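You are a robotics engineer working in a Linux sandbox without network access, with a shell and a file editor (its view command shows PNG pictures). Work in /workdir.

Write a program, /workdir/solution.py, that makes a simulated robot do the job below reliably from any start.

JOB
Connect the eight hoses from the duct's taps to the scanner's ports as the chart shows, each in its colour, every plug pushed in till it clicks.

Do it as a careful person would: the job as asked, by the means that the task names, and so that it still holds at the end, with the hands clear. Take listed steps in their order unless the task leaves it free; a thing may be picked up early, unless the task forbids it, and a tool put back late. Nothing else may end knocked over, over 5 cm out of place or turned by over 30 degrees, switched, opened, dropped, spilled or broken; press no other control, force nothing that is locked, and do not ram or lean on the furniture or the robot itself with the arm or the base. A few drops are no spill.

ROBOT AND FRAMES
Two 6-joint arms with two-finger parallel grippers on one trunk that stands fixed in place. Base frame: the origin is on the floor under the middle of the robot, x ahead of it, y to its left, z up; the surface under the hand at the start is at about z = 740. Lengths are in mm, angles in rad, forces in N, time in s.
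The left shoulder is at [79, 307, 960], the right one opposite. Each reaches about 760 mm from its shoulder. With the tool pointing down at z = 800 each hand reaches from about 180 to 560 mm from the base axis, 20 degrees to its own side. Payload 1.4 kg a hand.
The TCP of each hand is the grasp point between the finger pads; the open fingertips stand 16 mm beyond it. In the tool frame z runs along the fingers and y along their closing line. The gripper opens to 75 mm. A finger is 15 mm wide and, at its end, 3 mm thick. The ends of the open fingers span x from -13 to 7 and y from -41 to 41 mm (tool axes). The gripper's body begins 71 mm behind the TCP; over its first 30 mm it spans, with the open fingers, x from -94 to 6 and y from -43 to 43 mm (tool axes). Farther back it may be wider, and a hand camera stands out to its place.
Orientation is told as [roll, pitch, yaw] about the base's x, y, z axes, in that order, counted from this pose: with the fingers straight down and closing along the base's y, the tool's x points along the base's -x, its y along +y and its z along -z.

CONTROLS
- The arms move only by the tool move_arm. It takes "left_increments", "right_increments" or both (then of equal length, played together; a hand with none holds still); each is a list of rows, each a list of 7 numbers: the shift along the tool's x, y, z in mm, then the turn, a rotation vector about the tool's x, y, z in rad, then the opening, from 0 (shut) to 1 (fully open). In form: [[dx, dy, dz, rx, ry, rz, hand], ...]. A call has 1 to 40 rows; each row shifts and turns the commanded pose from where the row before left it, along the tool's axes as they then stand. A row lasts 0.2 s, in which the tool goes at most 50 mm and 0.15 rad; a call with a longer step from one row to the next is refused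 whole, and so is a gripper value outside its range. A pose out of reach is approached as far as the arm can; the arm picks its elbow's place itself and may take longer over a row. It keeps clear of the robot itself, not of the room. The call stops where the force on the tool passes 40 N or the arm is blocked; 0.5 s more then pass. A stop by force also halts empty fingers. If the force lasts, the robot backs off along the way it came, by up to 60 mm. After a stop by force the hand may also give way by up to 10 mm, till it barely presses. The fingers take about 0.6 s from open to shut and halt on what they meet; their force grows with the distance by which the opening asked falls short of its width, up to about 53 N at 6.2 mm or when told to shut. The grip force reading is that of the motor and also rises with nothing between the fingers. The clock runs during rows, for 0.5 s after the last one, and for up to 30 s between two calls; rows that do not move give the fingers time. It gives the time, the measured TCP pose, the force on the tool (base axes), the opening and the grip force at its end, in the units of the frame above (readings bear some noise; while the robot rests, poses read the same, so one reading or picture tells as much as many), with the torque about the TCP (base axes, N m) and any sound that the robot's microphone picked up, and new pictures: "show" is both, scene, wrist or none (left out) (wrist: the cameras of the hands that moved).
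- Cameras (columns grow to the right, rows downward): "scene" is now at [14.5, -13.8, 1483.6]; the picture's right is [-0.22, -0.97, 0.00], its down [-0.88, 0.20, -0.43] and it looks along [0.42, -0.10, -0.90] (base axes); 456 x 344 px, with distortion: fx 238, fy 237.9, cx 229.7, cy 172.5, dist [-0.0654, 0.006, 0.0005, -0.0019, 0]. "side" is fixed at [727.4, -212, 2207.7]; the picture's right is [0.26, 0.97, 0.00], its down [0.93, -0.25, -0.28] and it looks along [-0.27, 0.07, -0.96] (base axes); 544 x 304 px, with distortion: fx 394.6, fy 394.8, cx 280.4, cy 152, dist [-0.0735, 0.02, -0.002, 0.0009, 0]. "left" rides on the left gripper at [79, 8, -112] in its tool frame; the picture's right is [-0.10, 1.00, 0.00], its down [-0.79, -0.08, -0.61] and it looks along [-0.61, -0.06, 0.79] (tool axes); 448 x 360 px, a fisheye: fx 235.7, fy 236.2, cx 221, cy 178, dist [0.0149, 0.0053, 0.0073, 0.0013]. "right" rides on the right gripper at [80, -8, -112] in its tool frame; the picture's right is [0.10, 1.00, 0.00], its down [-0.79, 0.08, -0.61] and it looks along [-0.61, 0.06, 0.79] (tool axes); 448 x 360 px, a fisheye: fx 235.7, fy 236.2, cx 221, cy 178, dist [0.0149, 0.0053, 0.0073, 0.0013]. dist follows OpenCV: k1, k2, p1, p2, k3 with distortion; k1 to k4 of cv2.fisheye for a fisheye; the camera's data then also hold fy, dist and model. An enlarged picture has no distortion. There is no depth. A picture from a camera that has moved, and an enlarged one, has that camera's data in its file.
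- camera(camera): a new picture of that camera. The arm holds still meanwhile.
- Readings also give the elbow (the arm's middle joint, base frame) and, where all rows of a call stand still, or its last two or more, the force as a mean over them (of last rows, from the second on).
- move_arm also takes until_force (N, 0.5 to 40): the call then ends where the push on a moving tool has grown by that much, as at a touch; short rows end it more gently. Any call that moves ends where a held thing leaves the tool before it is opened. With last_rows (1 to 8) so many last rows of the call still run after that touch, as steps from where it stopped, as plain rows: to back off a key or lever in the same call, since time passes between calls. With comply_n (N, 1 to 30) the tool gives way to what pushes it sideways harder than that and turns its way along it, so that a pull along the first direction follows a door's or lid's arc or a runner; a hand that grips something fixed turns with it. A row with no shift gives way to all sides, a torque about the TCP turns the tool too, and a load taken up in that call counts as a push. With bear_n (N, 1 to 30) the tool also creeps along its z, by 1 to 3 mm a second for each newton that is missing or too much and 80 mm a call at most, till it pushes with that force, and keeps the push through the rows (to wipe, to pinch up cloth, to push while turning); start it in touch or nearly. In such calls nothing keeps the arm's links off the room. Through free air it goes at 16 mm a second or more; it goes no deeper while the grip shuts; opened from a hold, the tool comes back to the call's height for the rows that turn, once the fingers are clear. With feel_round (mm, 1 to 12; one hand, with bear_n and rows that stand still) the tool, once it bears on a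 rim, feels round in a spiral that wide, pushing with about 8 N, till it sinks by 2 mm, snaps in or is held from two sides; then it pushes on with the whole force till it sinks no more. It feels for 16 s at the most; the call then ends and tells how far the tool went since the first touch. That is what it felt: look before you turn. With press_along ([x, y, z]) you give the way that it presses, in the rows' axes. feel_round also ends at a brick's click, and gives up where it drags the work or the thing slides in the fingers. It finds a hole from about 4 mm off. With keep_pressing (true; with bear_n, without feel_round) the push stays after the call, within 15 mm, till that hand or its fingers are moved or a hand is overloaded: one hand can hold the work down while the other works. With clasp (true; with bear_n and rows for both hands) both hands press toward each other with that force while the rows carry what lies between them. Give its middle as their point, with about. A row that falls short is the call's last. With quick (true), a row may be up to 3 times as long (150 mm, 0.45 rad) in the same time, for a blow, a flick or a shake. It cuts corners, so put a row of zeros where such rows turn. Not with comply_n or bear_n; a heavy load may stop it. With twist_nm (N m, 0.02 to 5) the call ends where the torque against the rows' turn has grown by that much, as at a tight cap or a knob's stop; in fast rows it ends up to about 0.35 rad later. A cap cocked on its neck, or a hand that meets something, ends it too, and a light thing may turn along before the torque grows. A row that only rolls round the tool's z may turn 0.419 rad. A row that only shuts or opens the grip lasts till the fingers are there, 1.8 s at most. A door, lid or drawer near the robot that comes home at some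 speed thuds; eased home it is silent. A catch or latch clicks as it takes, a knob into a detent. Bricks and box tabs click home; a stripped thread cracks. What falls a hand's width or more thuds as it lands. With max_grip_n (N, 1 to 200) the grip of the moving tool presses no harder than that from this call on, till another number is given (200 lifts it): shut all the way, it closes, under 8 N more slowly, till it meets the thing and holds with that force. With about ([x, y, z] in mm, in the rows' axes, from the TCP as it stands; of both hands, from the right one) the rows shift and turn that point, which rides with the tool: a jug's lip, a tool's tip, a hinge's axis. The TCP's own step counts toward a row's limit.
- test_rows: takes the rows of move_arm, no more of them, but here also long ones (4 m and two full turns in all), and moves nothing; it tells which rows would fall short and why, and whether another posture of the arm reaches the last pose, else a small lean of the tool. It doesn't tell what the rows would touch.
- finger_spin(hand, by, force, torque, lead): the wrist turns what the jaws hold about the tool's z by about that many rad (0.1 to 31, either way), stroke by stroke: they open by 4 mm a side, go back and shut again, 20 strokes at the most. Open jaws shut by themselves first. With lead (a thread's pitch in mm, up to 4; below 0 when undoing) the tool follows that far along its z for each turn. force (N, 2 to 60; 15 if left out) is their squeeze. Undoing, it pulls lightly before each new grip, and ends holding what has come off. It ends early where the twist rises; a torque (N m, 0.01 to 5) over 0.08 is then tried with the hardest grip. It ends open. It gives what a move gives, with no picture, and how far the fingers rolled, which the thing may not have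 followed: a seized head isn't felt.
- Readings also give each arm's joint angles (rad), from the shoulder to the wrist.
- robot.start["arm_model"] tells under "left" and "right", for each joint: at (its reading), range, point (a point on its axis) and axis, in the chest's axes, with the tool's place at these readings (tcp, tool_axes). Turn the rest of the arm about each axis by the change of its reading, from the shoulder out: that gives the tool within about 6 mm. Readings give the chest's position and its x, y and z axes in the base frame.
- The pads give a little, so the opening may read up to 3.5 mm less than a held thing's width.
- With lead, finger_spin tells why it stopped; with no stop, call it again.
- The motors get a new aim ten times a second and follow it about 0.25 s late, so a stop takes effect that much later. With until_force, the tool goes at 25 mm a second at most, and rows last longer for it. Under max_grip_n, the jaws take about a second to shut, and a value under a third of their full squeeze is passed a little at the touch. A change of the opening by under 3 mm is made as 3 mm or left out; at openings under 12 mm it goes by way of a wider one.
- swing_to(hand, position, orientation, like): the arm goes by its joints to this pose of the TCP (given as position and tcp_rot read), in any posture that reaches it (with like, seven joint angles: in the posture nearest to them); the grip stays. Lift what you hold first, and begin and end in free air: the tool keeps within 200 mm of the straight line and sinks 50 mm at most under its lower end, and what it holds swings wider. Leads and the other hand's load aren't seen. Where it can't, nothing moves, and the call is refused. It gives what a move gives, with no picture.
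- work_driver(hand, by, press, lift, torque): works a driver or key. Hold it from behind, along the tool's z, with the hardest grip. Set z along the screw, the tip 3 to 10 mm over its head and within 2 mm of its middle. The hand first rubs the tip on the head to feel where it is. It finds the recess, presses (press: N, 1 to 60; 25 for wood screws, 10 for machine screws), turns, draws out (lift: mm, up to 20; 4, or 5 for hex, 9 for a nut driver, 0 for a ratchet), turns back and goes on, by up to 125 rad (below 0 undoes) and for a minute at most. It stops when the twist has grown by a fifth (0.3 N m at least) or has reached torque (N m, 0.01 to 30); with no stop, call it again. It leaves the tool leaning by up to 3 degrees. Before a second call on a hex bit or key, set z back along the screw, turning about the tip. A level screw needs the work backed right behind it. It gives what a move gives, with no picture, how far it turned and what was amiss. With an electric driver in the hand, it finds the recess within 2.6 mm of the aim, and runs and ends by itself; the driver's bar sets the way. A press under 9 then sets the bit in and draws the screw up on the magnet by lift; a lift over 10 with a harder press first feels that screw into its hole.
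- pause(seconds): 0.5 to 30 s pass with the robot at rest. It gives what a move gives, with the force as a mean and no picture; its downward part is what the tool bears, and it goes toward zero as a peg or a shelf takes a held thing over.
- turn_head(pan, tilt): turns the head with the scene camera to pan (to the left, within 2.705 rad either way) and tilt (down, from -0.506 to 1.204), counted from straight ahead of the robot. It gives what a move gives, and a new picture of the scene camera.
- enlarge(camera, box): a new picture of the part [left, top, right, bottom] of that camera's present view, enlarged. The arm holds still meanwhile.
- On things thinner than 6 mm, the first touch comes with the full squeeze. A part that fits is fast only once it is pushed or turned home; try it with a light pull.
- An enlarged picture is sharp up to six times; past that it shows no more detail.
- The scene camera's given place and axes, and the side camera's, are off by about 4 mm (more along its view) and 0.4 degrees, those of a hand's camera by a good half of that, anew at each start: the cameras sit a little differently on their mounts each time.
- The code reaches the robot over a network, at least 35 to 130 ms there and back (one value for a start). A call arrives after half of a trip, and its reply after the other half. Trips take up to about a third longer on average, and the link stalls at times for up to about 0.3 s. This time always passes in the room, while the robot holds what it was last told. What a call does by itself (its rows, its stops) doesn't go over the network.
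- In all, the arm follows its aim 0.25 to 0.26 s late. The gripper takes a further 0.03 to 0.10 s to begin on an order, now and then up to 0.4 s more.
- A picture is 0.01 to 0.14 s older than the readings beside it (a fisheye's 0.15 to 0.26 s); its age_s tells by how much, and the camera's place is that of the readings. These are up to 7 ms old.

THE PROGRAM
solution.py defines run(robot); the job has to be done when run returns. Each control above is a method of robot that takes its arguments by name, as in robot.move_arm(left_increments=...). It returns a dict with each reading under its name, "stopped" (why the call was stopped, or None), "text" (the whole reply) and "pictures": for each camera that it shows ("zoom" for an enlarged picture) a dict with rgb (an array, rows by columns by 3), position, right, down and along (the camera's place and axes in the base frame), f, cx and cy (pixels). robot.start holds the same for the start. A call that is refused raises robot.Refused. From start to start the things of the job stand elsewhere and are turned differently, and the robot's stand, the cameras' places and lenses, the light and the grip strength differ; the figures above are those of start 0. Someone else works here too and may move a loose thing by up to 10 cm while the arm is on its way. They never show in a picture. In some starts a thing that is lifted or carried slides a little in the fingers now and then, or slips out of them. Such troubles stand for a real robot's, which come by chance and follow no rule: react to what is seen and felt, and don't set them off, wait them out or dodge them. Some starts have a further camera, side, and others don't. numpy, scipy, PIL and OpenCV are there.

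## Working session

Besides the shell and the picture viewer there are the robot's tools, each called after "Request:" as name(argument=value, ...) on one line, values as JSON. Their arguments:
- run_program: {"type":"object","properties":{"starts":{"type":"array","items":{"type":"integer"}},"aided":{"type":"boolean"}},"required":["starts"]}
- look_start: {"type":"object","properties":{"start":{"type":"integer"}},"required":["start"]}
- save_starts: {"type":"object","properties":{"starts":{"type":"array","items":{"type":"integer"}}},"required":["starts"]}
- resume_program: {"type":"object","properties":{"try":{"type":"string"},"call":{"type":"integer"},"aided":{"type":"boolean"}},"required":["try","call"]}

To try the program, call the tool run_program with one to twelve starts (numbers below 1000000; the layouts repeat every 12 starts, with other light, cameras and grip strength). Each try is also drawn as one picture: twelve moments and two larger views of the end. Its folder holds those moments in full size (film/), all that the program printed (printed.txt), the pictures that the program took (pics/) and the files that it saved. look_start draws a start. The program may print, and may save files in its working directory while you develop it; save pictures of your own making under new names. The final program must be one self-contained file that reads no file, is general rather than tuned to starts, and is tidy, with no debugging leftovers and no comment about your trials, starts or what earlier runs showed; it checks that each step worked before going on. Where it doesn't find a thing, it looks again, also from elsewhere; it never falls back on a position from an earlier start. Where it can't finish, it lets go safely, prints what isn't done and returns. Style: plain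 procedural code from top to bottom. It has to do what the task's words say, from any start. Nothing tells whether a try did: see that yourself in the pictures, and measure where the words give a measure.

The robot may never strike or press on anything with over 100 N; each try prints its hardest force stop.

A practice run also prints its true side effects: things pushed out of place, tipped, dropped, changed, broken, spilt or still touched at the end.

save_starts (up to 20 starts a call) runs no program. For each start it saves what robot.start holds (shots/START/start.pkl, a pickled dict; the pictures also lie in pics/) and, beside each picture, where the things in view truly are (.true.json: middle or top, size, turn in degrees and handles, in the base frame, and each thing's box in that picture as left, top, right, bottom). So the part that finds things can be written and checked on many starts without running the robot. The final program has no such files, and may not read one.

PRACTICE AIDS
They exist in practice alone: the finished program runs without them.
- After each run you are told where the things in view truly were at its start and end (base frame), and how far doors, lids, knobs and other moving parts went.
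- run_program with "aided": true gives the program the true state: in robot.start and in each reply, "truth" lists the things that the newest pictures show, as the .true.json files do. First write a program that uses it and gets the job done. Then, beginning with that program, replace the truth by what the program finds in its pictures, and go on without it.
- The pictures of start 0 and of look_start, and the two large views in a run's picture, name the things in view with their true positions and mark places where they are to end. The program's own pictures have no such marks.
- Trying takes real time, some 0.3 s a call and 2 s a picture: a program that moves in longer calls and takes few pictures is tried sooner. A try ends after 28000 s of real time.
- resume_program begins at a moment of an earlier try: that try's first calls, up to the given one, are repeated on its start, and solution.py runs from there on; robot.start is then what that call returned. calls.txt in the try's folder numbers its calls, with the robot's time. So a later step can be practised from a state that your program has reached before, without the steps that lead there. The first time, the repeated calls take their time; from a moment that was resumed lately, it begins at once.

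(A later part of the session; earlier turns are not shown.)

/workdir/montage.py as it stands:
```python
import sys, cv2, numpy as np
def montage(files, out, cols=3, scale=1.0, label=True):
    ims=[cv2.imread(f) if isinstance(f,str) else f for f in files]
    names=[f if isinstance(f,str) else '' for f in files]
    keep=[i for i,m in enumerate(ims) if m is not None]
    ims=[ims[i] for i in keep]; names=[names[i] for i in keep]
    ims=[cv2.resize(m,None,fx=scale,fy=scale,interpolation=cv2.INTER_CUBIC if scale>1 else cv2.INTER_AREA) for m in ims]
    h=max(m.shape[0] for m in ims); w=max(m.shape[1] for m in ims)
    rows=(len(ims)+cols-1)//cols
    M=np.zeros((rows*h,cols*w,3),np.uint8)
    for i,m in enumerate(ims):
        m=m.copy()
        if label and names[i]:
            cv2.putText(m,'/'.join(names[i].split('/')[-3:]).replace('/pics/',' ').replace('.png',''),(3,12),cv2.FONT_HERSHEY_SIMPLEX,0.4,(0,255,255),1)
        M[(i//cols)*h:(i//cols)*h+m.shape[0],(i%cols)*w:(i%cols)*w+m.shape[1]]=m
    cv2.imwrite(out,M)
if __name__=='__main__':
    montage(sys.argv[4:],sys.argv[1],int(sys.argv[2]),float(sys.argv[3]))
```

```bash
cd /workdir; cat src/p8_insert.py
```

```text
# ---------------------------------------------------------------- pushing plugs home

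def plug_tip(hand):
    return placed(held_plug(hand), TIP)


def upright(hand, heading, tip, normal=UP):
    """The tool pose that puts the held plug's tip at this place, its pin against normal and the hand toward heading."""
    held = STATE["held"][hand]
    axes = plug_axes(-normal, level(heading)) @ plug_axes(held[1][:, 0], SIGHT).T
    return tip - axes @ placed(held, TIP), axes


def expected_hole(hand, name):
    """Where a hand will find a hole by its own readings, which differ from the head camera's."""
    place, axes = hole_frame(name)
    return place + STATE["hole offset"][hand], axes


def pushing(hand, q, force):
    """How far the commands have to lead these joint angles for the held plug's tip to push with this force (N)."""
    tip = placed(arm_pose(hand, q), placed(STATE["held"][hand], TIP))
    return jacobian(hand, q, tip).T @ force / 1000 / STIFFNESS


def pressing(hand, q, normal, force):
    """The lead that presses the pin into its hole with this force; None if there is no room for it.

    The push slants forward, and outward if need be, as the command of the soft arm has to stay clear of the robot.
    """
    forward = arm_pose(hand, q)[1][:, 2] * (1, 1, 0)
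    for extra in (0, 0.06, 0.12, 0.18):
        lead = pushing(hand, q, force * ((0.37 + 0.75 * extra) * forward + 0.7 * extra * level(0) - normal))
        if all(reaches(hand, *arm_pose(hand, q + share * lead), 0.02) for share in (0.5, 1)):
            return lead
    return None


def best_heading(hand, name, place):
    """The heading (degrees) nearest to the arm's own in which a hand stays clear of the hoses and has room to press."""
    inward = -SIDE[hand]
    wanted = inward * arm_bearing(hand, place)
    if name in TAPS:
        hoses = [(tap, port) for tap, port, _ in STATE["chart"] if -inward * (TAPS[name] - TAPS[tap])[1] >= 0]
        beyond = max(-inward * (0.45 * TAPS[tap] + 0.55 * PORTS[port] - TAPS[name])[1] for tap, port in hoses)
        wanted = max(wanted, np.degrees(np.arctan2(beyond + 72, 92)))
    else:
        wanted = np.clip(wanted, 10, 42)
    for force, widest in ((34, 80 if name in TAPS else 50), (15, 80), (0, 80)):
        for heading in sorted(range(0, widest + 1, 2), key=lambda heading: abs(heading - wanted)):
            low, high = (upright(hand, inward * heading, place + UP * height) for height in (-8, 60))
            if reaches(hand, *low) and reaches(hand, *high) and pressing(hand, arm_joints(hand, *low), UP, force) is not None:
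                return inward * heading
    raise Trouble(f"hole {name} is out of reach")


def hover(hand, name, height):
    """The pose with the held plug's tip at this height over a hole, or as near to that as the arm reaches."""
    place = expected_hole(hand, name)[0]
    position, axes = upright(hand, best_heading(hand, name, place), place + UP * height)
    nearer = [position - back * level(arm_bearing(hand, position)) for back in range(0, 100, 10)]
    return next((place for place in nearer if slack(hand, place, axes) > 0.1), position), axes


def find_hole(hand, name):
    """The frame of a hole as the camera of the hand above it sees it."""
    expected = expected_hole(hand, name)
    pic = close_up(hand, expected[0], 85)
    fits = [fit_hole(pic, name, frame, held_plug(hand), [8, 8, 8, 5, 5, 5], (2.5, 1.2))
            for frame in search_hole(pic, name, expected)[:3]]
    hole, score = max(fits, key=lambda fit: fit[1])
    dev_hole("find", hand, name, pic, hole, score)  # DEV
    if score < 0.6:
        raise Trouble(f"hole {name} is not in view")
    STATE["hole offset"][hand] = hole[0] - hole_frame(name)[0]
    return hole


def watch_hole(hand, name, colour, hole):
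    """Measures anew how the plug sits in the fingers and where the hole is; None if the hole doesn't show.

    From low down the plate's distance can't be judged, so there it is taken from the arm's readings.
    """
    pic = close_up(hand, [hole[0], placed(held_plug(hand), -0.4 * TIP)], 30)
    inspect(hand, colour, pic)
    spread = [3, 3, 2, 1, 1, 1] if (pic["position"] - hole[0]) @ hole[1][:, 2] > 42 else [3, 3, 0.01, 0.4, 0.4, 0.1]
    seen, score = fit_hole(pic, name, hole, held_plug(hand), spread, (2.5, 1.2, 0.6))
    dev_hole("watch", hand, name, pic, seen, score)  # DEV
    return seen if score > 0.45 else None


def landing(hand, hole):
    """How far ahead and left of the hole the tip lands if the shoulder lowers it, and its height over the plate.

    Also gives how each of the three changes with the joints (mm per rad).
    """
    q, tip, normal = joints(hand), plug_tip(hand), hole[1][:, 2]
    left = level(np.degrees(q[0]) + 90)
    rates = jacobian(hand, q, tip)
    ahead = unit(np.cross(left, normal))
    ways = np.array([ahead - normal * (ahead @ rates[:, 1]) / (normal @ rates[:, 1]), np.cross(normal, ahead), normal])
    return ways @ (tip - hole[0]), ways @ rates


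def depth_in(hand, hole):
    """How deep the pin is in the hole, from where the camera's line of sight to the hole passes the pin."""
    eye, (middle, axes) = hand_camera(hand)["position"], held_plug(hand)
    return TIP[0] - np.linalg.lstsq(np.column_stack([axes[:, 0], eye - hole[0]]), eye - middle, rcond=None)[0][0]


def nudge(hand, joint, change):
    """Turns one joint a little while the others stay where their friction holds them."""
    before, way = joints(hand), np.eye(6)[joint] * np.sign(change)
    aim = np.where(way, before + change + STATE["sag"][hand] + way * FRICTION, STATE["aim"][hand])
    play({hand: [aim, aim]})
    note_sag(hand, before, way)
    log("  nudge", joint, round(1000 * change, 1), "got", np.round(1000 * (joints(hand) - before), 1))  # DEV


def planar_steps(hand):
    """The joint steps that take the tip 1 mm forward, 1 mm down, or pitch the hand about it by 1 degree."""
    q = joints(hand)
    rates = jacobian(hand, q, plug_tip(hand))[:, 1:4]
    return np.pad(np.linalg.inv([level(np.degrees(q[0])) @ rates, -rates[2], np.degrees([1, 1, 1])]).T, ((0, 0), (1, 2)))


def line_up(hand, name, colour, heading, hole, short, aside):
    """Brings the tip just over the plate, about so many mm short and left of the hole; None if it fails."""
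    for tries in range(12):
        (ahead, left, height), rates = landing(hand, hole)
        normal = hole[1][:, 2]
        lean = angle_between(held_plug(hand)[1][:, 0], -normal)
        if tries > 4 and height > 12:
            raise Trouble("the hand is held back")
        if not (tries and -4.5 < ahead + short < 1.5 and abs(left) < 5 and 2.5 < height < 10 and lean < 2.5):
            goal = hole[0] + normal * (6.5 if tries else 20) - short * level(np.degrees(joints(hand)[0]))
            carry({hand: upright(hand, heading, goal, normal)}, 60)
        elif abs(left - aside) > 0.6 + 0.07 * tries:
            nudge(hand, 4, (aside - left) / rates[1, 4])
        else:
            return hole
        hole = watch_hole(hand, name, colour, hole)
        if hole is None:
            break
    return None


def slide_in(hand, hole, beyond):
    """Sets the tip down and slides it forward under a light load till it drops or is beyond mm past the hole."""
    (_, _, height), rates = landing(hand, hole)
    forward = planar_steps(hand)[0]
    load = pushing(hand, joints(hand), -2 * hole[1][:, 2])
    start = STATE["aim"][hand].copy()
    start[1] = joints(hand)[1] + STATE["sag"][hand][1] + FRICTION[1] - height / rates[2, 1]
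    play({hand: [start, start, start + 0.6 * load, start + load]})
    for way in np.arange(2, 19, 1.5):
        ahead, _, height = landing(hand, hole)[0]
        log("   slide", way, landing(hand, hole)[0].round(1))  # DEV
        if height < -3.2 or ahead > beyond:
            break
        play({hand: [start + load + forward * way]})
    rest = joints(hand) + STATE["sag"][hand]
    play({hand: [rest + share * load for share in (1.5, 2.5, 2.5, 1.2, 1.2)]})


def is_in(hand, hole):
    """Whether the pin is in the hole's mouth at least."""
    _, left, height = landing(hand, hole)[0]
    return depth_in(hand, hole) > 2.3 and height < -1.8 and abs(left) < 3


def enter(hand, name, colour):
    """Puts the held plug's pin into a hole as far as it slides freely; returns the hole's frame."""
    sag = STATE["sag"][hand]
    for short, aside, beyond in ((0, 0, 2), (1.5, 0, 4), (1, 1.2, 3), (1, -1.2, 3), (4, 0, 6), (2, 2.2, 4), (2, -2.2, 4)):
        inspect(hand, colour)
        if grip_fault(hand) > 1.15:
            raise Trouble("the plug has shifted in the fingers")
        hole = find_hole(hand, name)
        hole = line_up(hand, name, colour, best_heading(hand, name, hole[0]), hole, short, aside)
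        if hole is not None:
            dev_try(hand, name, hole)  # DEV
            slide_in(hand, hole, beyond)
            hole = watch_hole(hand, name, colour, hole)
            log("ENTER", hand, name, aside, hole and depth_in(hand, hole), hole and is_in(hand, hole))  # DEV
        if hole is not None and is_in(hand, hole):
            return hole
        STATE["sag"][hand] = sag
        carry({hand: rise(hand, pose(hand)[0][2] + 50)}, 60)
    raise Trouble(f"the pin does not find hole {name}")


def press(hand, name, normal, force):
    """Pushes the pin along its hole, rocking it a little, with as much of this force (N) as there is room for.

    Notes a click, and returns the force.
    """
    rest = joints(hand) + STATE["sag"][hand]
    for force in range(force, 0, -2):
        lead = pressing(hand, rest, normal, force)
        if lead is not None:
            rock = 2.5 * planar_steps(hand)[2]
            leads = [lead / 2, lead, lead + rock, lead - rock, lead + rock, lead - rock, lead / 2, lead / 30, lead / 30]
            log("  press", force)  # DEV
            if "snap" in play({hand: [np.clip(rest + lead, LOW, HIGH) for lead in leads]}, quick=True)["text"]:
                STATE["clicked"].add(name)
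            return force
    return 0


def start_in(hand, name, colour, hole):
    """Pushes an entered pin through the hole's seal, entering it anew if it only stood on the rim; returns the hole's frame."""
    for tries in range(3):
        if tries:
            carry({hand: rise(hand, pose(hand)[0][2] + 50)}, 60)
            hole = enter(hand, name, colour)
        for force in (14, 20):
            press(hand, name, hole[1][:, 2], force)
            hole = watch_hole(hand, name, colour, hole) or hole
            log("SEAL", hand, name, force, depth_in(hand, hole))  # DEV
            if name in STATE["clicked"] or depth_in(hand, hole) > 5.5:
                return hole
            if depth_in(hand, hole) < 2.3:
                break
    raise Trouble(f"the pin does not go into hole {name}")


def pull_out(hand):
    """Draws a pin that is not yet home straight out of its hole."""
    rest, height = joints(hand) + STATE["sag"][hand], plug_tip(hand)[2]
    for force in (6, 10, 14, 18, 24, 30):
        lead = pushing(hand, rest, -force * held_plug(hand)[1][:, 0])
        play({hand: [np.clip(rest + lead, LOW, HIGH)]}, quick=True)
        log("  pull", force, plug_tip(hand)[2] - height)  # DEV
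        if plug_tip(hand)[2] > height + 12:
            return


def relax(hand, opening):
    """Opens the fingers (mm), with the arm pushing no longer."""
    STATE["held"].pop(hand, None)
    STATE["opening"][hand] = opening / 75
    play({hand: [joints(hand) + STATE["sag"][hand]] * 3})
    STATE["aim"][hand] = joints(hand) + STATE["sag"][hand]


def grip_steeply(hand, colour, plug, facing):
    """Takes a plug that stands in its hole anew, from higher up, where the wrist can push harder."""
    relax(hand, opening=29)
    for _ in range(4):
        axes = plug_axes(plug[1][:, 0], facing) @ plug_axes(STEEP_WAY, SIGHT).T
        move({hand: (plug[0] - axes @ STEEP_GRIP, axes)}, 70)
        pic = close_up(hand, placed(plug, [0.7 * TIP, -0.8 * TIP]), 14)
        plug, misfit = fit_plug(coloured(pic, colour, plug[0]), [plug], [5, 5, 3, 0.1, 1, 1])
        plug, quality = sharpened(pic, plug)
        dev_plug("standing", hand, pic, plug, misfit, quality)  # DEV
        off = abs(pose(hand)[1].T @ (plug[0] - pose(hand)[0]) - STEEP_GRIP)
        if misfit > 0.4 or (off < (2.5, 3, 3)).all():
            break
    if misfit > 0.4 or (off > 6).any() or not close_on(hand, plug):
        raise Trouble("the fingers do not get round the plug in its hole")
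    inspect(hand, colour)


def seat(hand, name, colour, hole):
    """Pushes a plug that stands in its hole till it clicks, first as it is held and then, if need be, in a steeper grip."""
    depth, facing = 7.5, unit(pose(hand)[1][:, 2] * (1, 1, 0))
    for rounds, forces in enumerate([(28, 34, 40), (32, 38, 44, 50)] + [(38, 44, 50, 50)] * 3):
        try:
            if rounds and name not in STATE["clicked"]:
                axes = plug_axes(-hole[1][:, 2], facing)
                grip_steeply(hand, colour, (hole[0] - axes @ (TIP - (depth, 0, 0)), axes), facing)
                hole = placed(held_plug(hand), TIP - (depth, 0, 0)), hole[1]
            for force in forces:
                if name in STATE["clicked"] or not holds(hand):
                    break
                pushed = press(hand, name, hole[1][:, 2], force)
                if name not in STATE["clicked"]:
                    hole = watch_hole(hand, name, colour, hole) or hole
                    depth = depth_in(hand, hole)
                    log("  depth", depth)  # DEV
                    if depth > 12.1:
                        STATE["clicked"].add(name)
                        log("NOTE no click heard")  # DEV
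                    elif not rounds and (pushed < force or grip_fault(hand) > 1.3):
                        break
                if name in STATE["clicked"]: log("SEAT", hand, name, "%d%s" % (pushed, "s" * rounds))  # DEV
        except Trouble as trouble:
            log("TROUBLE", trouble)  # DEV
            print(f"hole {name}: {trouble}")
            let_go(hand)


def let_go(hand):
    """Opens the fingers round their plug and draws them back."""
    relax(hand, opening=26)
    position, axes = pose(hand)
    ways = [UP * 20 - back * axes @ SIGHT for back in (36, 24, 12)]
    move({hand: shifted(hand, next((way for way in ways if reaches(hand, position + way, axes, 0.02)), UP * 20))}, 100)
```

```bash
cd /workdir; cat src/p9_main.py src/dev.py; cat dev/sum.py; cat dev/build.py
```

```text
# ---------------------------------------------------------------- the job

ATTEMPTS = 11         # for one hose, before the next one has its turn
TIME_LIMIT = 9000.0   # s, after which nothing new is begun


def side_by_side(near, height):
    """Carries both plugs, pins down, to in front of the robot; the near hand's is the farther out."""
    carry({hand: upright(hand, -50 * SIDE[hand], np.array([430 if hand == near else 370, 95 * SIDE[hand], height]))
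           for hand in SIDE})


def secure(near, colour):
    """Gets both plugs of one hose into the two hands, each in a grip that can push it home."""
    for _ in range(9):
        holding = [hand for hand in SIDE if holds(hand)]
        if not holding:
            pick_up(near, colour)
        elif len(holding) == 1:
            take_hanging(OTHER[holding[0]], colour)
        else:
            side_by_side(near, 1020)
            for hand in SIDE:
                inspect(hand, colour)
            worst = max(SIDE, key=grip_fault)
            log("faults", [round(grip_fault(hand), 2) for hand in SIDE])  # DEV
            if grip_fault(worst) <= 1:
                return
            hand_back(worst)
    raise Trouble("the plugs do not sit well in the fingers")


def start_both(near, holes, colour):
    """Puts both plugs of a hose into their holes so far that they stand by themselves; returns the holes' frames.

    Both pins are entered before either is pushed, so that a failure is easily undone.
    """
    secure(near, colour)
    dev_checkpoint()  # DEV
    for heights in ((130, 170), (55, 55)):
        carry({hand: hover(hand, name, height) for (hand, name), height in zip(holes.items(), heights)})
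    frames = {hand: enter(hand, name, colour) for hand, name in holes.items()}
    for hand, name in holes.items():
        frames[hand] = start_in(hand, name, colour, frames[hand])
        STATE["in seal"].append(hand)
    STATE["in seal"].clear()
    return frames


def recover(near, keep):
    """After a failed step: frees the hands, except that one which holds a plug may keep it."""
    holding = [hand for hand in (near, OTHER[near]) if holds(hand)]
    while STATE["in seal"]:
        if STATE["in seal"][-1] in holding:
            pull_out(STATE["in seal"][-1])
        STATE["in seal"].pop()
    aloft = holding or [hand for hand in (near, OTHER[near]) if grips(hand) and pose(hand)[0][2] > TABLE + 45][:1]
    for hand in SIDE:
        if hand not in aloft and STATE["opening"][hand] == 0:
            relax(hand, opening=40)
    move({hand: rise(hand, 1040 if aloft else 900) for hand in SIDE}, 100)
    if len(aloft) == 2:
        aloft.sort(key=grip_fault)
        side_by_side(near, 1020)
        hand_back(aloft[1])
    if aloft:
        park(OTHER[aloft[0]])
        if not (holding and keep):
            lay_down(aloft[0])


def push_both(near, holes, colour, frames):
    """Pushes both plugs home, the tap's first, and takes each hand out of the way."""
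    for hand, name in holes.items():
        seat(hand, name, colour, frames[hand])
        let_go(hand)
        move({hand: rise(hand, 980)})
        if hand == near:
            move({hand: shifted(hand, 150 * level(90 * SIDE[hand]))})


def connect(tap, port, colour):
    """Tries to connect one hose, beginning anew when a step fails; ends with both hands free."""
    near = "left" if TAPS[tap][1] > 0 else "right"
    holes = {near: tap, OTHER[near]: port}
    for attempt in range(ATTEMPTS + 3):
        giving_up = attempt >= ATTEMPTS or LINK["readings"]["t"] > TIME_LIMIT
        try:
            if attempt:
                recover(near, keep=attempt % 3 and not giving_up)
            if giving_up:
                return
            log("======", (tap, port, colour)); dev_checkpoint()  # DEV
            frames = start_both(near, holes, colour)
        except Trouble as trouble:
            log("TROUBLE", trouble)  # DEV
            print(f"{colour} hose from {tap} to {port}: {trouble}")
        else:
            STATE["done"].append((tap, port, colour))
            push_both(near, holes, colour, frames)
            return


def put_away():
    """Lets go of whatever is still held and takes the hands clear."""
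    for hand in SIDE:
        try:
            if STATE["opening"][hand] == 0:
                let_go(hand)
            park(hand)
        except Trouble as trouble:
            print(f"{hand} hand: {trouble}")


def run(robot):
    try:
        if dev_restore(robot): return dev_rest()  # DEV
        begin(robot)
        park(*SIDE)
        STATE["chart"] = sorted(study_rig(), key=lambda row: (row[2] != "red", abs(TAPS[row[0]][1])))
        for row in 2 * STATE["chart"]:
            if row not in STATE["done"]:
                connect(*row)
    except Trouble as trouble:
        print(f"Stopped: {trouble}")
    put_away()
    dev_end()  # DEV
    missing = [name for name in HOLES if name not in STATE["clicked"]]
    print(f"Not done: no plug has clicked into {', '.join(missing)}" if missing else "All eight hoses are connected.")
import pickle, time, base64, zlib
np.set_printoptions(precision=2, suppress=True, linewidth=200)
_OUT = open("out.txt", "w"); _LOG = []; _N = [0]
def log(*a):
    print('%4d %6.1f' % (_N[0], LINK["readings"]["t"]), *[round(float(x), 3) if isinstance(x, (float, np.floating)) else x for x in a], file=_OUT, flush=True)
def dev_call(c, kw, r):
    _N[0] += 1
    extra = [l for l in r['text'].split('\n') if not l.startswith(('t:', 'left_', 'right_', 'chest', 'head', 'left joints', 'right joints', 'stops so far'))]
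    if c not in ('enlarge', 'camera', 'turn_head') and extra: log('  !!', c, str(extra)[:260])
    if 'truth' in r: LINK['truth'] = r['truth']
def dev_move(h, goal):
    p, R = pose(h); e = p - goal[0]
    if VERBOSE > 1 or np.linalg.norm(e) > 9: log('  move', h[0], np.round(goal[0]), 'err', e.round(1), np.degrees(turn_vector(R @ goal[1].T)).round(1), 'sag', np.round(1000 * STATE['sag'][h]).astype(int), 'F', reading(h, 'force'))
def dev_keep(name, *data):
    pickle.dump(data, open('%s_%04d.pkl' % (name, _N[0]), 'wb'))
def dev_image(name, im):
    cv2.imwrite('%04d_%s.jpg' % (_N[0], name), np.ascontiguousarray(np.clip(im, 0, 255).astype(np.uint8)[..., ::-1]))
def dev_checkpoint():
    open('state_%04d.bin' % _N[0], 'wb').write(zlib.compress(pickle.dumps(STATE))); log('checkpoint')
def dev_restore(robot):
    if RESUME is None: return False
    LINK.update(robot=robot, readings=robot.start); STATE.update(pickle.loads(zlib.decompress(base64.b64decode(RESUME[1])))); _N[0] = RESUME[0]
    for k, v in {'free spot': {h: (420, 60) for h in SIDE}, 'in seal': [], 'clicked': set()}.items(): STATE.setdefault(k, v)
    return True
def true_plugs():
    out = []
    for t in LINK.get('truth', []):
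        if 'plug' in t['name']:
            a, b = np.radians(t['yaw'] + 90), np.radians(t['tilt']); d = np.array([np.cos(a) * np.sin(b), np.sin(a) * np.sin(b), -np.cos(b)])
            out.append((np.array(t['centre'], float) - 2.75 * d, d))
    return out
VERBOSE = False
RESUME = None
def dev_plug(kind, hand, pic, plug, misfit, quality):
    p, R = pose(hand); a = R.T @ plug[1][:, 0]; m = R.T @ (plug[0] - p); z = plug[1].T @ R[:, 1]
    txt = 'pin %.1f y %.1f dep %.1f th %.1f side %.1f roll %.0f mis %.2f q %.2f' % (m @ PIN_WAY, m[1], m @ SIGHT, np.degrees(np.arctan2(a[0], a[2])), np.degrees(a[1]), (np.degrees(np.arctan2(z[2], z[1])) + 30) % 60 - 30, misfit, quality)
    log(kind, hand[0], plug[0].round(0), txt, 'w', reading(hand, 'grip_width')); dev_image(kind, overlay(pic, [plug], text='%d %s' % (_N[0], kind)))
def dev_choices(hand, pic, choices):
    best = {}
    for c in sorted(choices, key=lambda c: c[0]): best.setdefault(id(c[1]), c)
    log('choices', ' '.join('(%.0f %.0f b%.0f s%d o%d: %.1f)' % (*c[1][0][:2], np.degrees(np.arctan2(c[1][1][1, 0], c[1][1][0, 0])) % 360, c[2], c[3], c[0]) for c in best.values())); dev_image('table', overlay(pic, [c[1] for c in best.values()])[::-1, ::-1])
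def dev_pinch(view, middle, heading, tilt, cost):
    im = overlay(view); u = project(view, [middle + 16 * level(heading + 90), middle - 16 * level(heading + 90), middle, middle + 25 * level(heading)]).astype(int)
    cv2.line(im, tuple(u[0]), tuple(u[1]), (0, 160, 0), 2); cv2.line(im, tuple(u[2]), tuple(u[3]), (0, 0, 0), 1)
    log('hose at', middle.round(), heading, tilt, cost); dev_image('table', im[::-1, ::-1])
def overlay(pic, plugs=(), hole=None, name=None, text=''):
    im = np.clip(pic['rgb'], 0, 255).astype(np.uint8); im = np.ascontiguousarray((255 * (im / 255.) ** 0.7).astype(np.uint8))
    for pl in plugs:
        for part in (BODY, COLLAR, PIN, CONE):
            u = project(pic, placed(pl, part)).astype(np.float32)
            cv2.polylines(im, [np.clip(cv2.convexHull(u) * 16, -1e6, 1e6).astype(np.int32)], True, (0, 255, 0), 1, cv2.LINE_8, 4)
    if hole is not None:
        for n in PLATES[plate_of(name)][0]:
            u = project(pic, placed(hole, prism([(0, 4.1)], 16)[:, [1, 2, 0]] + HOLES[n] - HOLES[name]))
            if abs(u).max() < 2000: cv2.polylines(im, [(u * 16).astype(np.int32)], True, (255, 255, 0), 1, cv2.LINE_8, 4)
    cv2.putText(im, text, (4, im.shape[0] - 6), 0, 0.6, (255, 0, 255), 2)
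    return im
def dev_hole(kind, hand, name, pic, hole, score):
    (a, l, h), _ = landing(hand, hole); e = hole_frame(name); v = unit((hole[0] - pic['position']) * (1, 1, 0)); d = plug_tip(hand) - hole[0]
    pin = hole[1].T @ held_plug(hand)[1][:, 0]; m = STATE['held'][hand]
    log(kind, hand[0], name, 's %.2f' % score, 'ahead %.1f left %.1f h %.1f' % (a, l, h), 'view %.1f %.1f' % (d @ v, d @ np.cross(UP, v)), 'lean %.1f' % np.degrees(np.arccos(-pin[2])),
        *(('off', (hole[0] - e[0]).round(1), np.degrees(turn_vector(hole[1] @ e[1].T)).round(1)) if kind == 'find' else ('held', placed(m, TIP).round(1))))
    if VERBOSE: dev_keep(kind, {**pic, 'rgb': np.clip(pic['rgb'], 0, 255).astype(np.uint8)}, held_plug(hand), hole, name, hand)
    dev_image(kind, overlay(pic, [held_plug(hand)], hole, name, '%d %s %s' % (_N[0], kind, name)))
def dev_try(hand, name, hole):
    (a, l, h), _ = landing(hand, hole); v = unit((hole[0] - hand_camera(hand)['position']) * (1, 1, 0)); b = np.degrees(joints(hand)[0])
    STATE['try'] = 'ahead %.1f left %.1f h %.1f skew %.0f cam %.0f' % (a, l, h, np.degrees(np.arctan2(v[1], v[0])) - b, (hand_camera(hand)['position'] - hole[0])[2]); log('TRY', hand[0], name, STATE['try'])
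def dev_end():
    turn_head(0, 0.95); dev_image("end", overlay(close_up("scene", placed(STATE["frame"]["scanner"], np.r_[SCANNER, DUCT]), 20)))
def dev_rest():
    for row in 2 * STATE["chart"]:
        if row not in STATE["done"]: connect(*row)
    put_away(); dev_end(); print(len(STATE["done"]), "done", sorted(STATE["clicked"]))
import sys,re,glob
for d in sys.argv[1:]:
    L=open(d+'/out.txt').read().split('\n'); print('##',d); cur=''
    for l in L:
        t=l[12:]; n=l[:4].strip()
        if t.startswith('======'):
            if cur: print(cur)
            cur=n+' '+''.join(re.findall(r"'(\w)'",t))+':'
        elif t.startswith('choices'): cur+=' S'
        elif t.startswith('pinched'): cur+=' P(%s)'%t.split()[1]
        elif t.startswith('lying'): cur+='l'
        elif t.startswith('  hangs at'): m=re.search(r'\((-?\d+),',t); cur+=' H'+('' if not m or m.group(1)=='87' else m.group(1))
        elif t.startswith('hanging'): cur+='h'
        elif t.startswith('standing'): cur+='~'
        elif t.startswith('faults'): cur+=' f'+'/'.join(re.findall(r'\d\.\d+',t))
        elif t.startswith('ENTER'): w=t.split(); cur+=' %s%s'%(w[2],'+' if w[-1]=='True' else '-')
        elif t.startswith('SEAL'): w=t.split(); cur+=' %s:%s/%.1f'%(w[2],w[3],float(w[4])) if (w[3]!='14' or float(w[4])<5.5) else ''
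        elif t.startswith('SEAT'): w=t.split(); cur+=' %s@%s'%(w[2],w[3])
        elif t.startswith('LOST'): cur+=' LOST(%s)'%n
        elif t.startswith('TROUBLE'): cur+=' !%s[%s]'%(n,t[8:])
        elif t.startswith('NOTE'): cur+=' <%s>'%t[5:]
        elif '!!' in t and ('stopped' in t or 'thud' in t):
            cur+=' (%s %s)'%(n,' '.join(k for k in ('thud','blocked','left the tool','force','body') if k in t))
    print(cur)
"""build.py [-final] [-v] [-r RUN CALL] last_part.py"""
import sys, glob, base64, re
a=sys.argv[1:]; final='-final' in a
parts=sorted(glob.glob('/workdir/src/p[0-9]_*.py'))
extra=[x for x in a if x.endswith('.py')]
src='\n'.join(open(p).read().rstrip('\n')+'\n' for p in parts)
if final:
    src='\n'.join(l for l in src.split('\n') if not l.rstrip().endswith('# DEV'))
    src=re.sub(r'\n{4,}','\n\n\n',src)
else:
    src+='\n'+open('/workdir/src/dev.py').read()
    if '-v' in a: src+='VERBOSE = True\n'
    if '-r' in a:
        i=a.index('-r'); b=open('/workdir/runs/%s/state_%04d.bin'%(a[i+1],int(a[i+2])),'rb').read()
        src+='RESUME = (%d, %r)\n'%(int(a[i+2]),base64.b64encode(b))
    for e in extra: src+='\n'+open(e).read()
compile(src,'solution.py','exec')
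open('/workdir/solution.py','w').write(src); print(len(src.split('\n')),'lines')
```

```bash
cd /workdir; cp -r src dev/src_v3; python3 dev/sum.py runs/047_start* | cut -c1-900
```

```text
## runs/047_start36
13 D2: Slllh Hhhh f0.53/0.26 D+ 2+ D@28 2@34
89 C5: Slllh Hhhhh f0.57/0.72 C+ 5+ C@28 5@40
171 B1: Slllh Hhhhh f0.72/0.47 B- B+ 1+ B@28 1@28
286 A3: S P(3.9) Slllh Hhhhh f0.66/0.74 A- A+ 3+ A@28 3@40
402 E7: Sllllh Hhhh f0.58/0.58 E- E+ 7+ E@28 7@28
503 F4: Slllh Hhhh f0.16/0.61 F- F+ 4+ F@28 4@28
593 G8: S P(3.3) Slllh Hhhh f0.08/0.6 G+ 8+ G@28 8@28
684 H6: S P(3.3) Sllllh Hhhhhh f0.31/0.58 H+ 6+ H@28 6@28
## runs/047_start37
13 D2: Slllh Hhhh f0.81/0.35 D+ 2+ D@28 2@28
83 C5: S !95[the plug is not where it was seen]
96 C5: Sl !109[the plug is not where it was seen]
110 C5: S P(3.7) (129 thud) Sllllh Hhhh f1.15/0.28h Hhhhh f0.18/0.33 C+ 5+ C@28 5@34
230 B1: S P(3.7) Slllh Hhhh f0.74/0.08 B+ 1+ B@28 1@28
325 A3: S P(0.0) !341[the fingers did not close on the hose]
343 A3: S P(0.0) !358[the fingers did not close on the hose]
360 A3: S P(0.0) !375[the fingers did not close on the hose]
377 A3: S P(0.0) !392[the fingers did not close on the hose]
394 A3: S P(0.0) !409[the fingers did not close on the hose]
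411 A3: S P(0.0) !426[the fingers did not close on the hose]
428 A3: S P(0.0) !443[the fingers did not close on the hose]
445 A3: S P(0.0) !460[the fingers did not close on the hose]
462 A3: S P(0.0) !477[the fingers did not close on the hose]
479 A3: S P(0.0) !494[the fingers did not close on the hose]
496 A3: S P(0.0) !511[the fingers did not close on the hose]
513 E7: Slllllh Hhhh H-6hhhh H-15hhh f0.8/0.85 E- E- E- E+ 7+ (674 blocked) (676 blocked)~~~~ !686[the fingers do not get round the plug in its hole]~~~~ !697[the fingers do not get round the plug in its hole]~~~~ !708[the fingers do not get round the plug in its hole]~~~~ !719[the fingers do not get round the plug in its hole] 7@28
729 F4: Slllh Hhhhhh f0.21/0.47 F+ 4+ F@28 (807 force) 4@28
810 G8: Sllllll !836[the fingers do not get down to the plug]
837 G8: Slllllh Hhhhh f0.51/0.85 G+ 8+ G@34 8@28
931 H6: S S !945[no blue hose can be taken]
946 H6: S S !956[no blue hose can be taken]
957 H6: S S !967[no blue hose can be taken]
968 H6: S S !978[no blue hose can be taken]
979 H6: S S !989[no blue hose can be taken]
990 H6: S S !1000[no blue hose can be taken]
1001 H6: S S !1011[no blue hose can be taken]
1012 H6: S S !1022[no blue hose can be taken]
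1023 H6: S S !1033[no blue hose can be taken]
1034 H6: S S !1044[no blue hose can be taken]
1045 H6: S S !1055[no blue hose can be taken]
1056 A3: S P(0.0) !1068[the fingers did not close on the hose]
1070 A3: S P(0.0) !1085[the fingers did not close on the hose]
1087 A3: S P(0.0) !1102[the fingers did not close on the hose]
1104 A3: S P(0.0) !1119[the fingers did not close on the hose]
1121 A3: S P(0.0) !1136[the fingers did not close on the hose]
1138 A3: S P(0.0) !1153[the fingers did not close on the hose]
1155 A3: S P(0.0) !1170[the fingers did not close on the hose]
1172 A3: S P(0.0) !1187[the fingers did not close on the hose]
1189 A3: S P(0.0) !1204[the fingers did not close on the hose]
1206 A3: S P(0.0) !1221[the fingers did not close on the hose]
1223 A3: S P(0.0) !1238[the fingers did not close on the hose]
1240 H6: S S !1253[no blue hose can be taken]
1254 H6: S S !1264[no blue hose can be taken]
1265 H6: S S !1275[no blue hose can be taken]
1276 H6: S S !1286[no blue hose can be taken]
1287 H6: S S !1297[no blue hose can be taken]
1298 H6: S S !1308[no blue hose can be taken]
1309 H6: S S !1319[no blue hose can be taken]
1320 H6: S S !1330[no blue hose can be taken]
1331 H6: S S !1341[no blue hose can be taken]
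1342 H6: S S !1352[no blue hose can be taken]
1353 H6: S S !1363[no blue hose can be taken]
## runs/047_start38
13 D2: Slllh Hhhh f0.74/0.15 D+ 2- 2+ D@28~~ 2@32s
106 C5: Slllh Hhhh f0.63/0.35 C+ 5+ 5:14/4.0 5:20/6.5 C@28~~ 5@32s
196 B1: S P(3.7) Slllh Hhhh f0.67/0.23 B+ 1+ B@28~~~~ (305 force) 1@32s
308 A3: S P(4.1) Slllh Hhhhh f0.65/0.53 A+ 3+ A@28~~~~ !420[the fingers do not get round the plug in its hole]~~ 3@38ss
433 E7: Sllllh Hhhhh f0.37/0.6 E- E+ 7+ E@28~~~ 7@32s
547 F4: Sllllh Hhhh f0.2/0.51 F+ 4+ F@28~~~~ !636[the fingers do not get round the plug in its hole]~~~ 4@38ss
651 G8: Slllh Hhhh H-6hhh H-15h Hhhh f0.7/1.02h Hhhhhhhhh H-6hh H-15h Hhhh f0.72/0.67 G+ 8+ G@28 !807[a place is out of reach] !810[a place is out of reach] !813[a place is out of reach] !816[a place is out of reach]
821 H6: S P(3.7) Sllllh Hhhh f0.62/0.61 H- H- H- H+ 6+ H@34~~~~ !989[the fingers do not get round the plug in its hole]~~~~ (1003 blocked) 6@38ss
## runs/047_start39
13 D2: Slllh Hhhh f0.69/0.23 D+ 2+ D@28 2@28
81 C5: Slllh Hhhh f0.53/0.4 C+ 5+ C@28 5@28
159 B1: Slllh Hhhhh f0.69/0.4 B+ 1- 1+ B@28 1@28
268 A3: S P(3.6) Slllh Hhhh f0.48/0.37 A+ 3+ (371 force) A@28 3@28
379 E7: Slllh Hhhh f0.64/0.68 E+ 7+ E@28 7@28
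457 F4: Slllh Hhhh f0.39/0.64 F+ 4+ F@28 4@28
536 G8: Slllh Hhhh f0.82/0.64 G+ 8+ G@28 8@28
614 H6: S S !628[no blue hose can be taken]
629 H6: S S !639[no blue hose can be taken]
640 H6: S S !650[no blue hose can be taken]
651 H6: S S !661[no blue hose can be taken]
662 H6: S S !672[no blue hose can be taken]
673 H6: S S !683[no blue hose can be taken]
684 H6: S S !694[no blue hose can be taken]
695 H6: S S !705[no blue hose can be taken]
706 H6: S S !716[no blue hose can be taken]
717 H6: S S !727[no blue hose can be taken]
728 H6: S S !738[no blue hose can be taken]
739 H6: S S !749[no blue hose can be taken]
750 H6: S S !760[no blue hose can be taken]
761 H6: S S !771[no blue hose can be taken]
772 H6: S S !782[no blue hose can be taken]
783 H6: S S !793[no blue hose can be taken]
794 H6: S S !804[no blue hose can be taken]
805 H6: S S !815[no blue hose can be taken]
816 H6: S S !826[no blue hose can be taken]
827 H6: S S !837[no blue hose can be taken]
838 H6: S S !848[no blue hose can be taken]
849 H6: S S !859[no blue hose can be taken]
## runs/047_start40
13 D2: Slllh Hhhh f0.67/0.67 D+ 2+ D@28 2@28
82 C5: Slllh Hhhhh f0.48/0.54 C+ 5+ C@28 5@28
162 B1: Slllllh Hhhhh LOST(203)h Hhhhh LOST(218)h H-6hhh f1.48/0.49h Hhhhh H-6hhhh f0.77/0.53 B- B+ 1- 1+ B@28 1@28
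335 A3: Slllll (364 thud left the tool) !364[an arm was held up] LOST(364) (365 thud)
366 A3: S S !379[no red hose can be taken]
380 A3: S S !390[no red hose can be taken]
391 A3: S S !401[no red hose can be taken]
402 A3: S S !412[no red hose can be taken]
413 A3: S S !423[no red hose can be taken]
424 A3: S S !434[no red hose can be taken]
435 A3: S S !445[no red hose can be taken]
446 A3: S S !456[no red hose can be taken]
457 A3: S S !467[no red hose can be taken]
468 A3: S S !478[no red hose can be taken]
479 E7: Slllh Hhhh f0.52/0.67 E+ 7+ E@28 7@28
548 F4: Slllh Hhhh f0.24/0.57 F- F+ 4+ F@28 (640 force) 4@28
643 G8: Slllh Hhhhh f0.62/0.59 G+ 8+ G@28 8@28
728 H6: S P(0.0) !744[the fingers did not close on the hose]
746 H6: S P(0.0) !761[the fingers did not close on the hose]
763 H6: S P(0.0) !778[the fingers did not close on the hose]
780 H6: S P(0.0) !795[the fingers did not close on the hose]
797 H6: S P(0.0) !812[the fingers did not close on the hose]
814 H6: S P(0.0) !829[the fingers did not close on the hose]
831 H6: S S !844[no blue hose can be taken]
845 H6: S !853[the hose is not where it was seen]
854 H6: S !865[the hose is not where it was seen]
866 H6: S !877[the hose is not where it was seen]
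878 H6: S !889[the hose is not where it was seen]
890 A3: S S !903[no red hose can be taken]
904 A3: S S !914[no red hose can be taken]
915 A3: S S !925[no red hose can be taken]
926 A3: S S !936[no red hose can be taken]
937 A3: S S !947[no red hose can be taken]
948 A3: S S !958[no red hose can be taken]
959 A3: S S !969[no red hose can be taken]
970 A3: S S !980[no red hose can be taken]
981 A3: S S !991[no red hose can be taken]
992 A3: S S !1002[no red hose can be taken]
1003 A3: S S !1013[no red hose can be taken]
1014 H6: S S !1024[no blue hose can be taken]
1025 H6: S !1033[the hose is not where it was seen]
1034 H6: S S !1047[no blue hose can be taken]
1048 H6: S !1056[the hose is not where it was seen]
1057 H6: S !1068[the hose is not where it was seen]
1069 H6: S !1080[the hose is not where it was seen]
1081 H6: S P(0.0) !1096[the fingers did not close on the hose]
1098 H6: S S !1111[no blue hose can be taken]
1112 H6: S S !1122[no blue hose can be taken]
1123 H6: S S !1133[no blue hose can be taken]
1134 H6: S S !1144[no blue hose can be taken]
## runs/047_start41
15 D2: Sllllh Hhhh f0.58/0.12 D+ 2+ D@28 2@28
93 C5: Slllh Hhhh f0.58/0.12 C+ 5+ 5:14/4.2 5:20/8.0 C@28 5@34
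174 B1: Sllllh Hhhhhhhhh H-6hhh f0.78/0.53 B+ !262[the hand is held back]
269 B1:h Hhhhh <poor grip 1.10>h Hhhhhhhhh H-6hhhh LOST(322)h H-6hhh H-15hhhhhhhh Hhhh f0.49/0.53 B+ 1+ B@28 1@26
412 A3: S P(3.0) Slllh Hhhh f0.87/0.36 A+ 3+ A@28 3@28
512 E7: Slllh Hhhhhh f0.39/0.92 E+ 7+ E@28 7@28
594 F4: Sllllh Hhhhh f0.23/0.59 F+ 4+ F@28 4@28
673 G8: S P(3.9) Sllllllh Hhhh H-6hhhhh f0.82/1.0h Hhhhhhhhh H-6hhhhhhhh H-15hhh f0.8/0.39 G+ 8+ G@28 8@28
864 H6: S P(3.3) Slllh Hhhhh f0.59/0.44 H+ 6+ H@28 6@28
## runs/047_start42
13 D2: Slllh Hhhh f0.56/0.24 D+ 2+ D@28 2@28
84 C5: Slllh Hhhh f0.61/0.55 C+ 5+ C@28 5@28
159 B1: Slllh Hhhhh f0.81/0.59 B+ 1+ B@28 1@28
237 A3: S P(3.1) Slllh Hhhh f0.58/0.4 A+ 3+ A@28 3@28
330 E7: Slllh Hhhhh f0.66/0.51 E+ 7+ E@28 7@28
410 F4: Slllh Hhhhh f0.54/0.47 F+ 4+ F@28 4@28
489 G8: Sllllh Hhhhh H-6hhh <poor grip 1.51>h H-6hhh LOST(548)h H-15hhh !562[an arm was held up] !564[an arm was held up] !566[an arm was held up] !568[an arm was held up] !570[an arm was held up] !572[an arm was held up] !574[an arm was held up] !576[an arm was held up] !578[an arm was held up] !580[an arm was held up] !582[an arm was held up] !584[an arm was held up] !586[an arm was held up] !588[an arm was held up]
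588 H6: !589[an arm was held up] !591[an arm was held up] !593[an arm was held up] !595[an arm was held up] !597[an arm was held up] !599[an arm was held up] !601[an arm was held up] !603[an arm was held up] !605[an arm was held up] !607[an arm was held up] !609[an arm was held up] !611[an arm was held up] !613[an arm was held up] !615[an arm was held up]
615 G8: !616[an arm was held up] !618[an arm was held up] !620[an arm was held up] !622[an arm was held up] !624[an arm was held up] !626[an arm was held up] !628[an arm was held up] !630[an arm was held up] !632[an arm was held up] !634[an arm was held up] !636[an arm was held up] !638[an arm was held up] !640[an arm was held up] !642[an arm was held up]
642 H6: !643[an arm was held up] !645[an arm was held up] !647[an arm was held up] !649[an arm was held up] !651[an arm was held up] !653[an arm was held up] !655[an arm was held up] !657[an arm was held up] !659[an arm was held up] !661[an arm was held up] !663[an arm was held up] !665[an arm was held up] !667[an arm was held up] !669[an arm was held up] (676 thud)
## runs/047_start43
13 D2: Slllh Hhhh f0.51/0.3 D+ 2+ D@28 2@28
83 C5: Slllh Hhhhh f0.67/0.76 C+ 5+ C@28 (159 force) 5@34
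162 B1: Slllh Hhhhh f0.73/0.14 B+ 1+ B@28 1@28
244 A3: Slllh Hhhhh f0.56/0.74 A+ 3+ A@28 3@28
331 E7: Slll (349 left the tool) !349[an arm was held up] LOST(349)
351 E7: Sl !363[an arm was held up]
364 E7: Sllllllh Hhhh f0.21/1.02h Hhhh H-6hh H-15h Hhhhh H72hhh H24h !464[the hanging plug does not come between the fingers]
472 E7: S !482[an arm was held up]
483 E7: Sllllh Hhhhhh f0.78/0.63 E- E- E- E+ !619[the hand is held back]
626 E7:h Hhhh f0.17/0.66 E- E- E- E- E- E- E+ !828[the hand is held back]
840 E7: Sl !852[an arm was held up]
853 E7: Slllh Hhhh f0.43/0.53 E+ 7+ E@28 7@28
927 F4: S P(3.0) Slllh Hhhhh f0.41/0.55 F+ 4+ F@28 4@28
1027 G8: S Slllh Hhhhhhhhh H-6hhhhhh f0.84/0.79 G- G- G- G+ 8+ G@28 8@28
1204 H6: S Slllh Hhhhh H-6hh H-15h Hhhh LOST(1266)h Hhhh f0.85/0.56 H- H- H- H+ 6+ H@28~ 6@32s
## runs/047_start44
13 D2: Slllh Hhhh f0.54/0.39 D+ 2+ D@28~~ 2@32s
97 C5: Slllh Hhhh f0.46/0.22 C+ 5+ C@28~~~ (181 force) 5@38s
186 B1: Slllh Hhhh f0.46/0.28 B+ 1+ B@28~~~~ !269[the fingers do not get round the plug in its hole]~~~~ !280[the fingers do not get round the plug in its hole]~~~~ (294 force) 1@38sss
297 A3: Slllh Hhhhh f0.56/0.55 A+ 3+ A@28~~~ (387 force) 3@32s
390 E7: Slllh Hhhhh f0.35/0.64 E+ 7+ E@28~~~ 7@32s
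480 F4: S !491[an arm was held up]
492 F4: Sllllh Hhhh f0.77/0.75 F+ 4- 4+ F@28~~~~ !592[the fingers do not get round the plug in its hole]~~~~ !603[the fingers do not get round the plug in its hole]~~ (613 force) 4@38sss
616 G8: Sl !629[an arm was held up]
630 G8: S !640[an arm was held up]
641 G8: S P(3.8) Slllh Hhhh f0.39/0.8 G+ 8- 8+ G@28~~~~ !778[the fingers do not get round the plug in its hole]~~~~ (792 blocked) 8@38ss
795 H6: Sl !808[an arm was held up]
809 H6: S !819[an arm was held up]
820 H6: S P(3.8) Slllh Hhhh f0.8/0.77 H+ 6+ H@28~~~~ !923[the fingers do not get round the plug in its hole]~~~~ (937 force) 6@38ss
## runs/047_start45
13 D2: Slllh Hhhh f0.54/0.29 D+ 2+ D@28 2@28
85 C5: Slllh Hhhhhh f0.59/0.32 C+ 5+ C@28 (167 force) 5@28
170 B1: S P(4.2) S P(3.3) S P(3.3) Slllh Hhhh f0.53/0.55 B+ !295[the hand is held back]
302 B1:h Hhhh f0.14/0.62 B+ 1+ B@28 1@28
355 A3: Slllh Hhhh f0.75/0.32 A- A- A- A- A- A- A- !525[the pin does not find hole A]
532 A3:h Hhhh H-6hh H-15h Hhhh H72hhh H24hh !585[the hanging plug does not come between the fingers]
588 A3:h Hhhh H-6hh H-15h Hhhh H72hhh H24hh !642[the hanging plug does not come between the fingers]
650 A3: S S P(3.6) S Slllh Hhh H-6hhh f0.25/1.12h Hhhhh H-6hhh f0.25/0.42 A- A- A- A- A+ 3+ A@28 3@28
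858 E7: Sllllh Hhhhh f0.47/0.7 E+ 7+ E@28 7@28
939 F4: S P(3.6) Sllllh Hhhhh f0.38/0.65 F+ 4+ F@28 4@28
1050 G8: S P(3.6) Slllh Hhhh f0.56/0.84 G+ 8+ G@28 8@28
1146 H6: S P(3.3) Slllh Hhhhhh f0.36/0.75 H+ 6+ H@34 6@28
## runs/047_start46
13 D2: Slllh Hhhh f0.64/0.1 D+ 2+ (84 force) D@28 2@28
92 C5: Slllh Hhhh f0.53/0.23 C+ 5+ C@28 5@28
166 B1: Sllllh Hhhhh f0.71/0.47 B+ 1+ B@28 1@28
255 A3: S !266[the hose is not where it was seen]
267 A3: S P(2.4) S P(3.6) Slllh Hhhhhh f0.57/0.35 A- A- A- !411[the plug has shifted in the fingers]
418 A3:h Hhhhh f0.62/0.45 A- A+ 3+ A@28 3@28
495 E7: Slllh Hhhhh f0.44/0.5 E+ 7- 7- 7- 7+ E@28 7@28
643 F4: Slllh Hhhhh f0.36/0.8 F+ 4+ F@28 4@28
719 G8: Slllh Hhhhh f0.34/0.51 G+ !794[the hand is held back]
801 G8:h Hhhh f0.49/0.22 G+ 8+ G@28 8@28
855 H6: S P(0.0) !871[the fingers did not close on the hose]
873 H6: S P(0.0) !888[the fingers did not close on the hose]
890 H6: S P(3.3) Slllh Hhhhh f0.3/0.55 H+ 6- 6+ H@28 6@28
## runs/047_start47
13 D2: Slllh Hhhhh f0.67/0.68 D+ 2+ D@28 2@28
95 C5: Slllh Hhhhhh f0.61/0.8 C+ 5+ C@28 5@28
175 B1: Slllh Hhhh f0.84/0.77 B+ 1+ B@28 1@28
249 A3: Slll (268 left the tool) !268[an arm was held up] LOST(268)
270 A3: Slllh Hhhh f0.57/0.26 A+ 3+ A@28 3@28
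347 E7: Slllh Hhhhh f0.57/0.6 E+ 7+ E@28 7@28
428 F4: Slllh Hhhhh f0.4/0.76 F+ 4+ F@28 4@28
506 G8: Slllh Hhhhh f0.59/0.69 G+ 8+ G@28 8@28
585 H6: Slllh Hhhh f0.26/0.6 H+ 6+ H@28 6@28
```

```bash
cd /workdir; for r in 37:325:345 37:931:946 39:614:629 40:728:746 46:855:873; do IFS=: read s a b <<< "$r"; echo "## $s"; awk -v a=$a -v b=$b '$1>=a && $1<=b' runs/047_start$s/out.txt | cut -c1-220; ls runs/047_start$s | grep table | awk -F_ -v a=$a -v b=$b '$1+0>=a && $1+0<=b' | tr '\n' ' '; echo; done
```

```text
## 37
 325  522.8 ====== ('A', '3', 'red')
 325  522.8 checkpoint
 328  530.8   parked left [  1. -10.  -0.  -2.   3.   3.]
 329  531.6   parked right [ 6. -2. -0. -1. -7. -8.]
 334  532.7 choices 
 334  532.7 hose at [672. 256. 747.] 390 38 3.699
 334  532.7 spot (455, 20) 1
 335  539.1   move l [663. 251. 864.] err [ -6.6  -0.5 -13.3] [ 0.3  2.8 -0. ] sag [  2 -30  30 -30   0  -2] F [4.1, -1.5, 0.9]
 336  540.5   move l [663. 251. 804.] err [ 3.5  1.4 11.6] [-0.1 -2.1  0.1] sag [ 0 -2 -3  1  0  0] F [-5.6, 1.2, 0.3]
 339  544.1   move l [659. 257. 739.] err [ 4.4 -1.5 10.4] [-0.1 -1.1 -0.1] sag [-1 17 -7  2  0  1] F [-1.7, 1.0, 0.8]
 340  545.0 pinched 0.0 [ 5.59 -1.02 -8.99]
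 341  546.6 TROUBLE the fingers did not close on the hose
 343  550.2   move l [663. 255. 900.] err [ -3.6   1.2 -11.9] [0.3 1.8 0.1] sag [ -1 -24  10 -14   0   1] F [4.7, -0.5, -0.3]
 343  550.2 ====== ('A', '3', 'red')
 343  550.2 checkpoint
 345  555.5   move l [ 190.  560. 1020.] err [-2.9 -6.1 -7.5] [-0.3 -0.2  0.2] sag [ -2  -8 -10   3   3   0] F [-1.1, -1.7, -1.4]
0334_table.jpg 
## 37
 931 1369.6 ====== ('H', '6', 'blue')
 931 1369.6 checkpoint
 932 1370.9   move l [ 368. -266.  982.] err [-0.5  4.  -9.6] [1.1 0.6 0.1] sag [  0  30 -30  30  -8   1] F [-1.1, 2.4, 0.0]
 934 1377.0   parked left [ -7. -14.   8. -11.   8.   8.]
 935 1377.8   parked right [-2. -0. -6.  3. -2. -6.]
 940 1378.9 choices 
 945 1382.8 choices 
 945 1382.8 TROUBLE no blue hose can be taken
 946 1384.5 ====== ('H', '6', 'blue')
 946 1384.5 checkpoint
0940_table.jpg 0945_table.jpg 
## 39
 614  949.0 ====== ('H', '6', 'blue')
 614  949.0 checkpoint
 617  956.6   parked left [  0.   6. -10.   1.   2.  -5.]
 618  957.4   parked right [ 3. -7. 11. -2. -5. -0.]
 623  958.5 choices 
 628  962.6 choices 
 628  962.6 TROUBLE no blue hose can be taken
 629  964.5 ====== ('H', '6', 'blue')
 629  964.5 checkpoint
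0623_table.jpg 0628_table.jpg 
## 40
 728 1015.3 ====== ('H', '6', 'blue')
 728 1015.3 checkpoint
 731 1022.1   parked left [-1.  2. -0. -1. 10. -5.]
 732 1022.9   parked right [-2. -4.  1. -4. -5. -2.]
 737 1024.0 choices 
 737 1024.0 hose at [ 660. -331.  747.] 360 38 5.776
 737 1024.0 spot (385, 20) 1
 742 1035.0   move r [ 644. -335.  739.] err [ 3.8  1.5 13.5] [ 0.1 -1.1  0.2] sag [-1 24  2 -4  2  1] F [-4.9, -0.3, 4.9]
 743 1036.0 pinched 0.0 [ 7.43  1.54 -6.34]
 744 1037.6   move r [ 651. -334.  792.] err [-5.4  0.5 -9.4] [0.2 1.1 0.1] sag [ -1   0 -14   3   2   1] F [-0.9, -0.3, -0.4]
 744 1037.6 TROUBLE the fingers did not close on the hose
 746 1040.9 ====== ('H', '6', 'blue')
 746 1040.9 checkpoint
0737_table.jpg 
## 46
 855 1291.8 ====== ('H', '6', 'blue')
 855 1291.8 checkpoint
 858 1299.2   parked left [ -2.  11. -12.  -1.   3.  -1.]
 859 1300.1   parked right [ -2.  10. -15.   6.  -4.   2.]
 864 1301.2 choices 
 864 1301.2 hose at [ 609. -497.  747.] 300 38 3.084
 864 1301.2 spot (385, 20) -1
 869 1312.2   move r [ 599. -486.  739.] err [ 7.2 -2.4 13. ] [-0.5 -2.  -0. ] sag [-2 16 13 -5 -1  1] F [0.7, -0.3, 3.3]
 870 1313.2 pinched 0.0 [11.69 -2.77 -5.8 ]
 871 1314.8 TROUBLE the fingers did not close on the hose
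 873 1318.3 ====== ('H', '6', 'blue')
 873 1318.3 checkpoint
0864_table.jpg 
```

```bash
cd /workdir; python3 montage.py tmp/m.png 3 0.8 runs/047_start37/0334_table.jpg runs/047_start37/0940_table.jpg runs/047_start39/0623_table.jpg runs/047_start40/0737_table.jpg runs/047_start46/0864_table.jpg runs/047_start40/0374_table.jpg 2>&1 | tail -1; ls runs/047_start40 | grep table | head -8
```

```text
0018_table.jpg
0091_table.jpg
0171_table.jpg
0344_table.jpg
0374_table.jpg
0379_table.jpg
0385_table.jpg
0390_table.jpg
```

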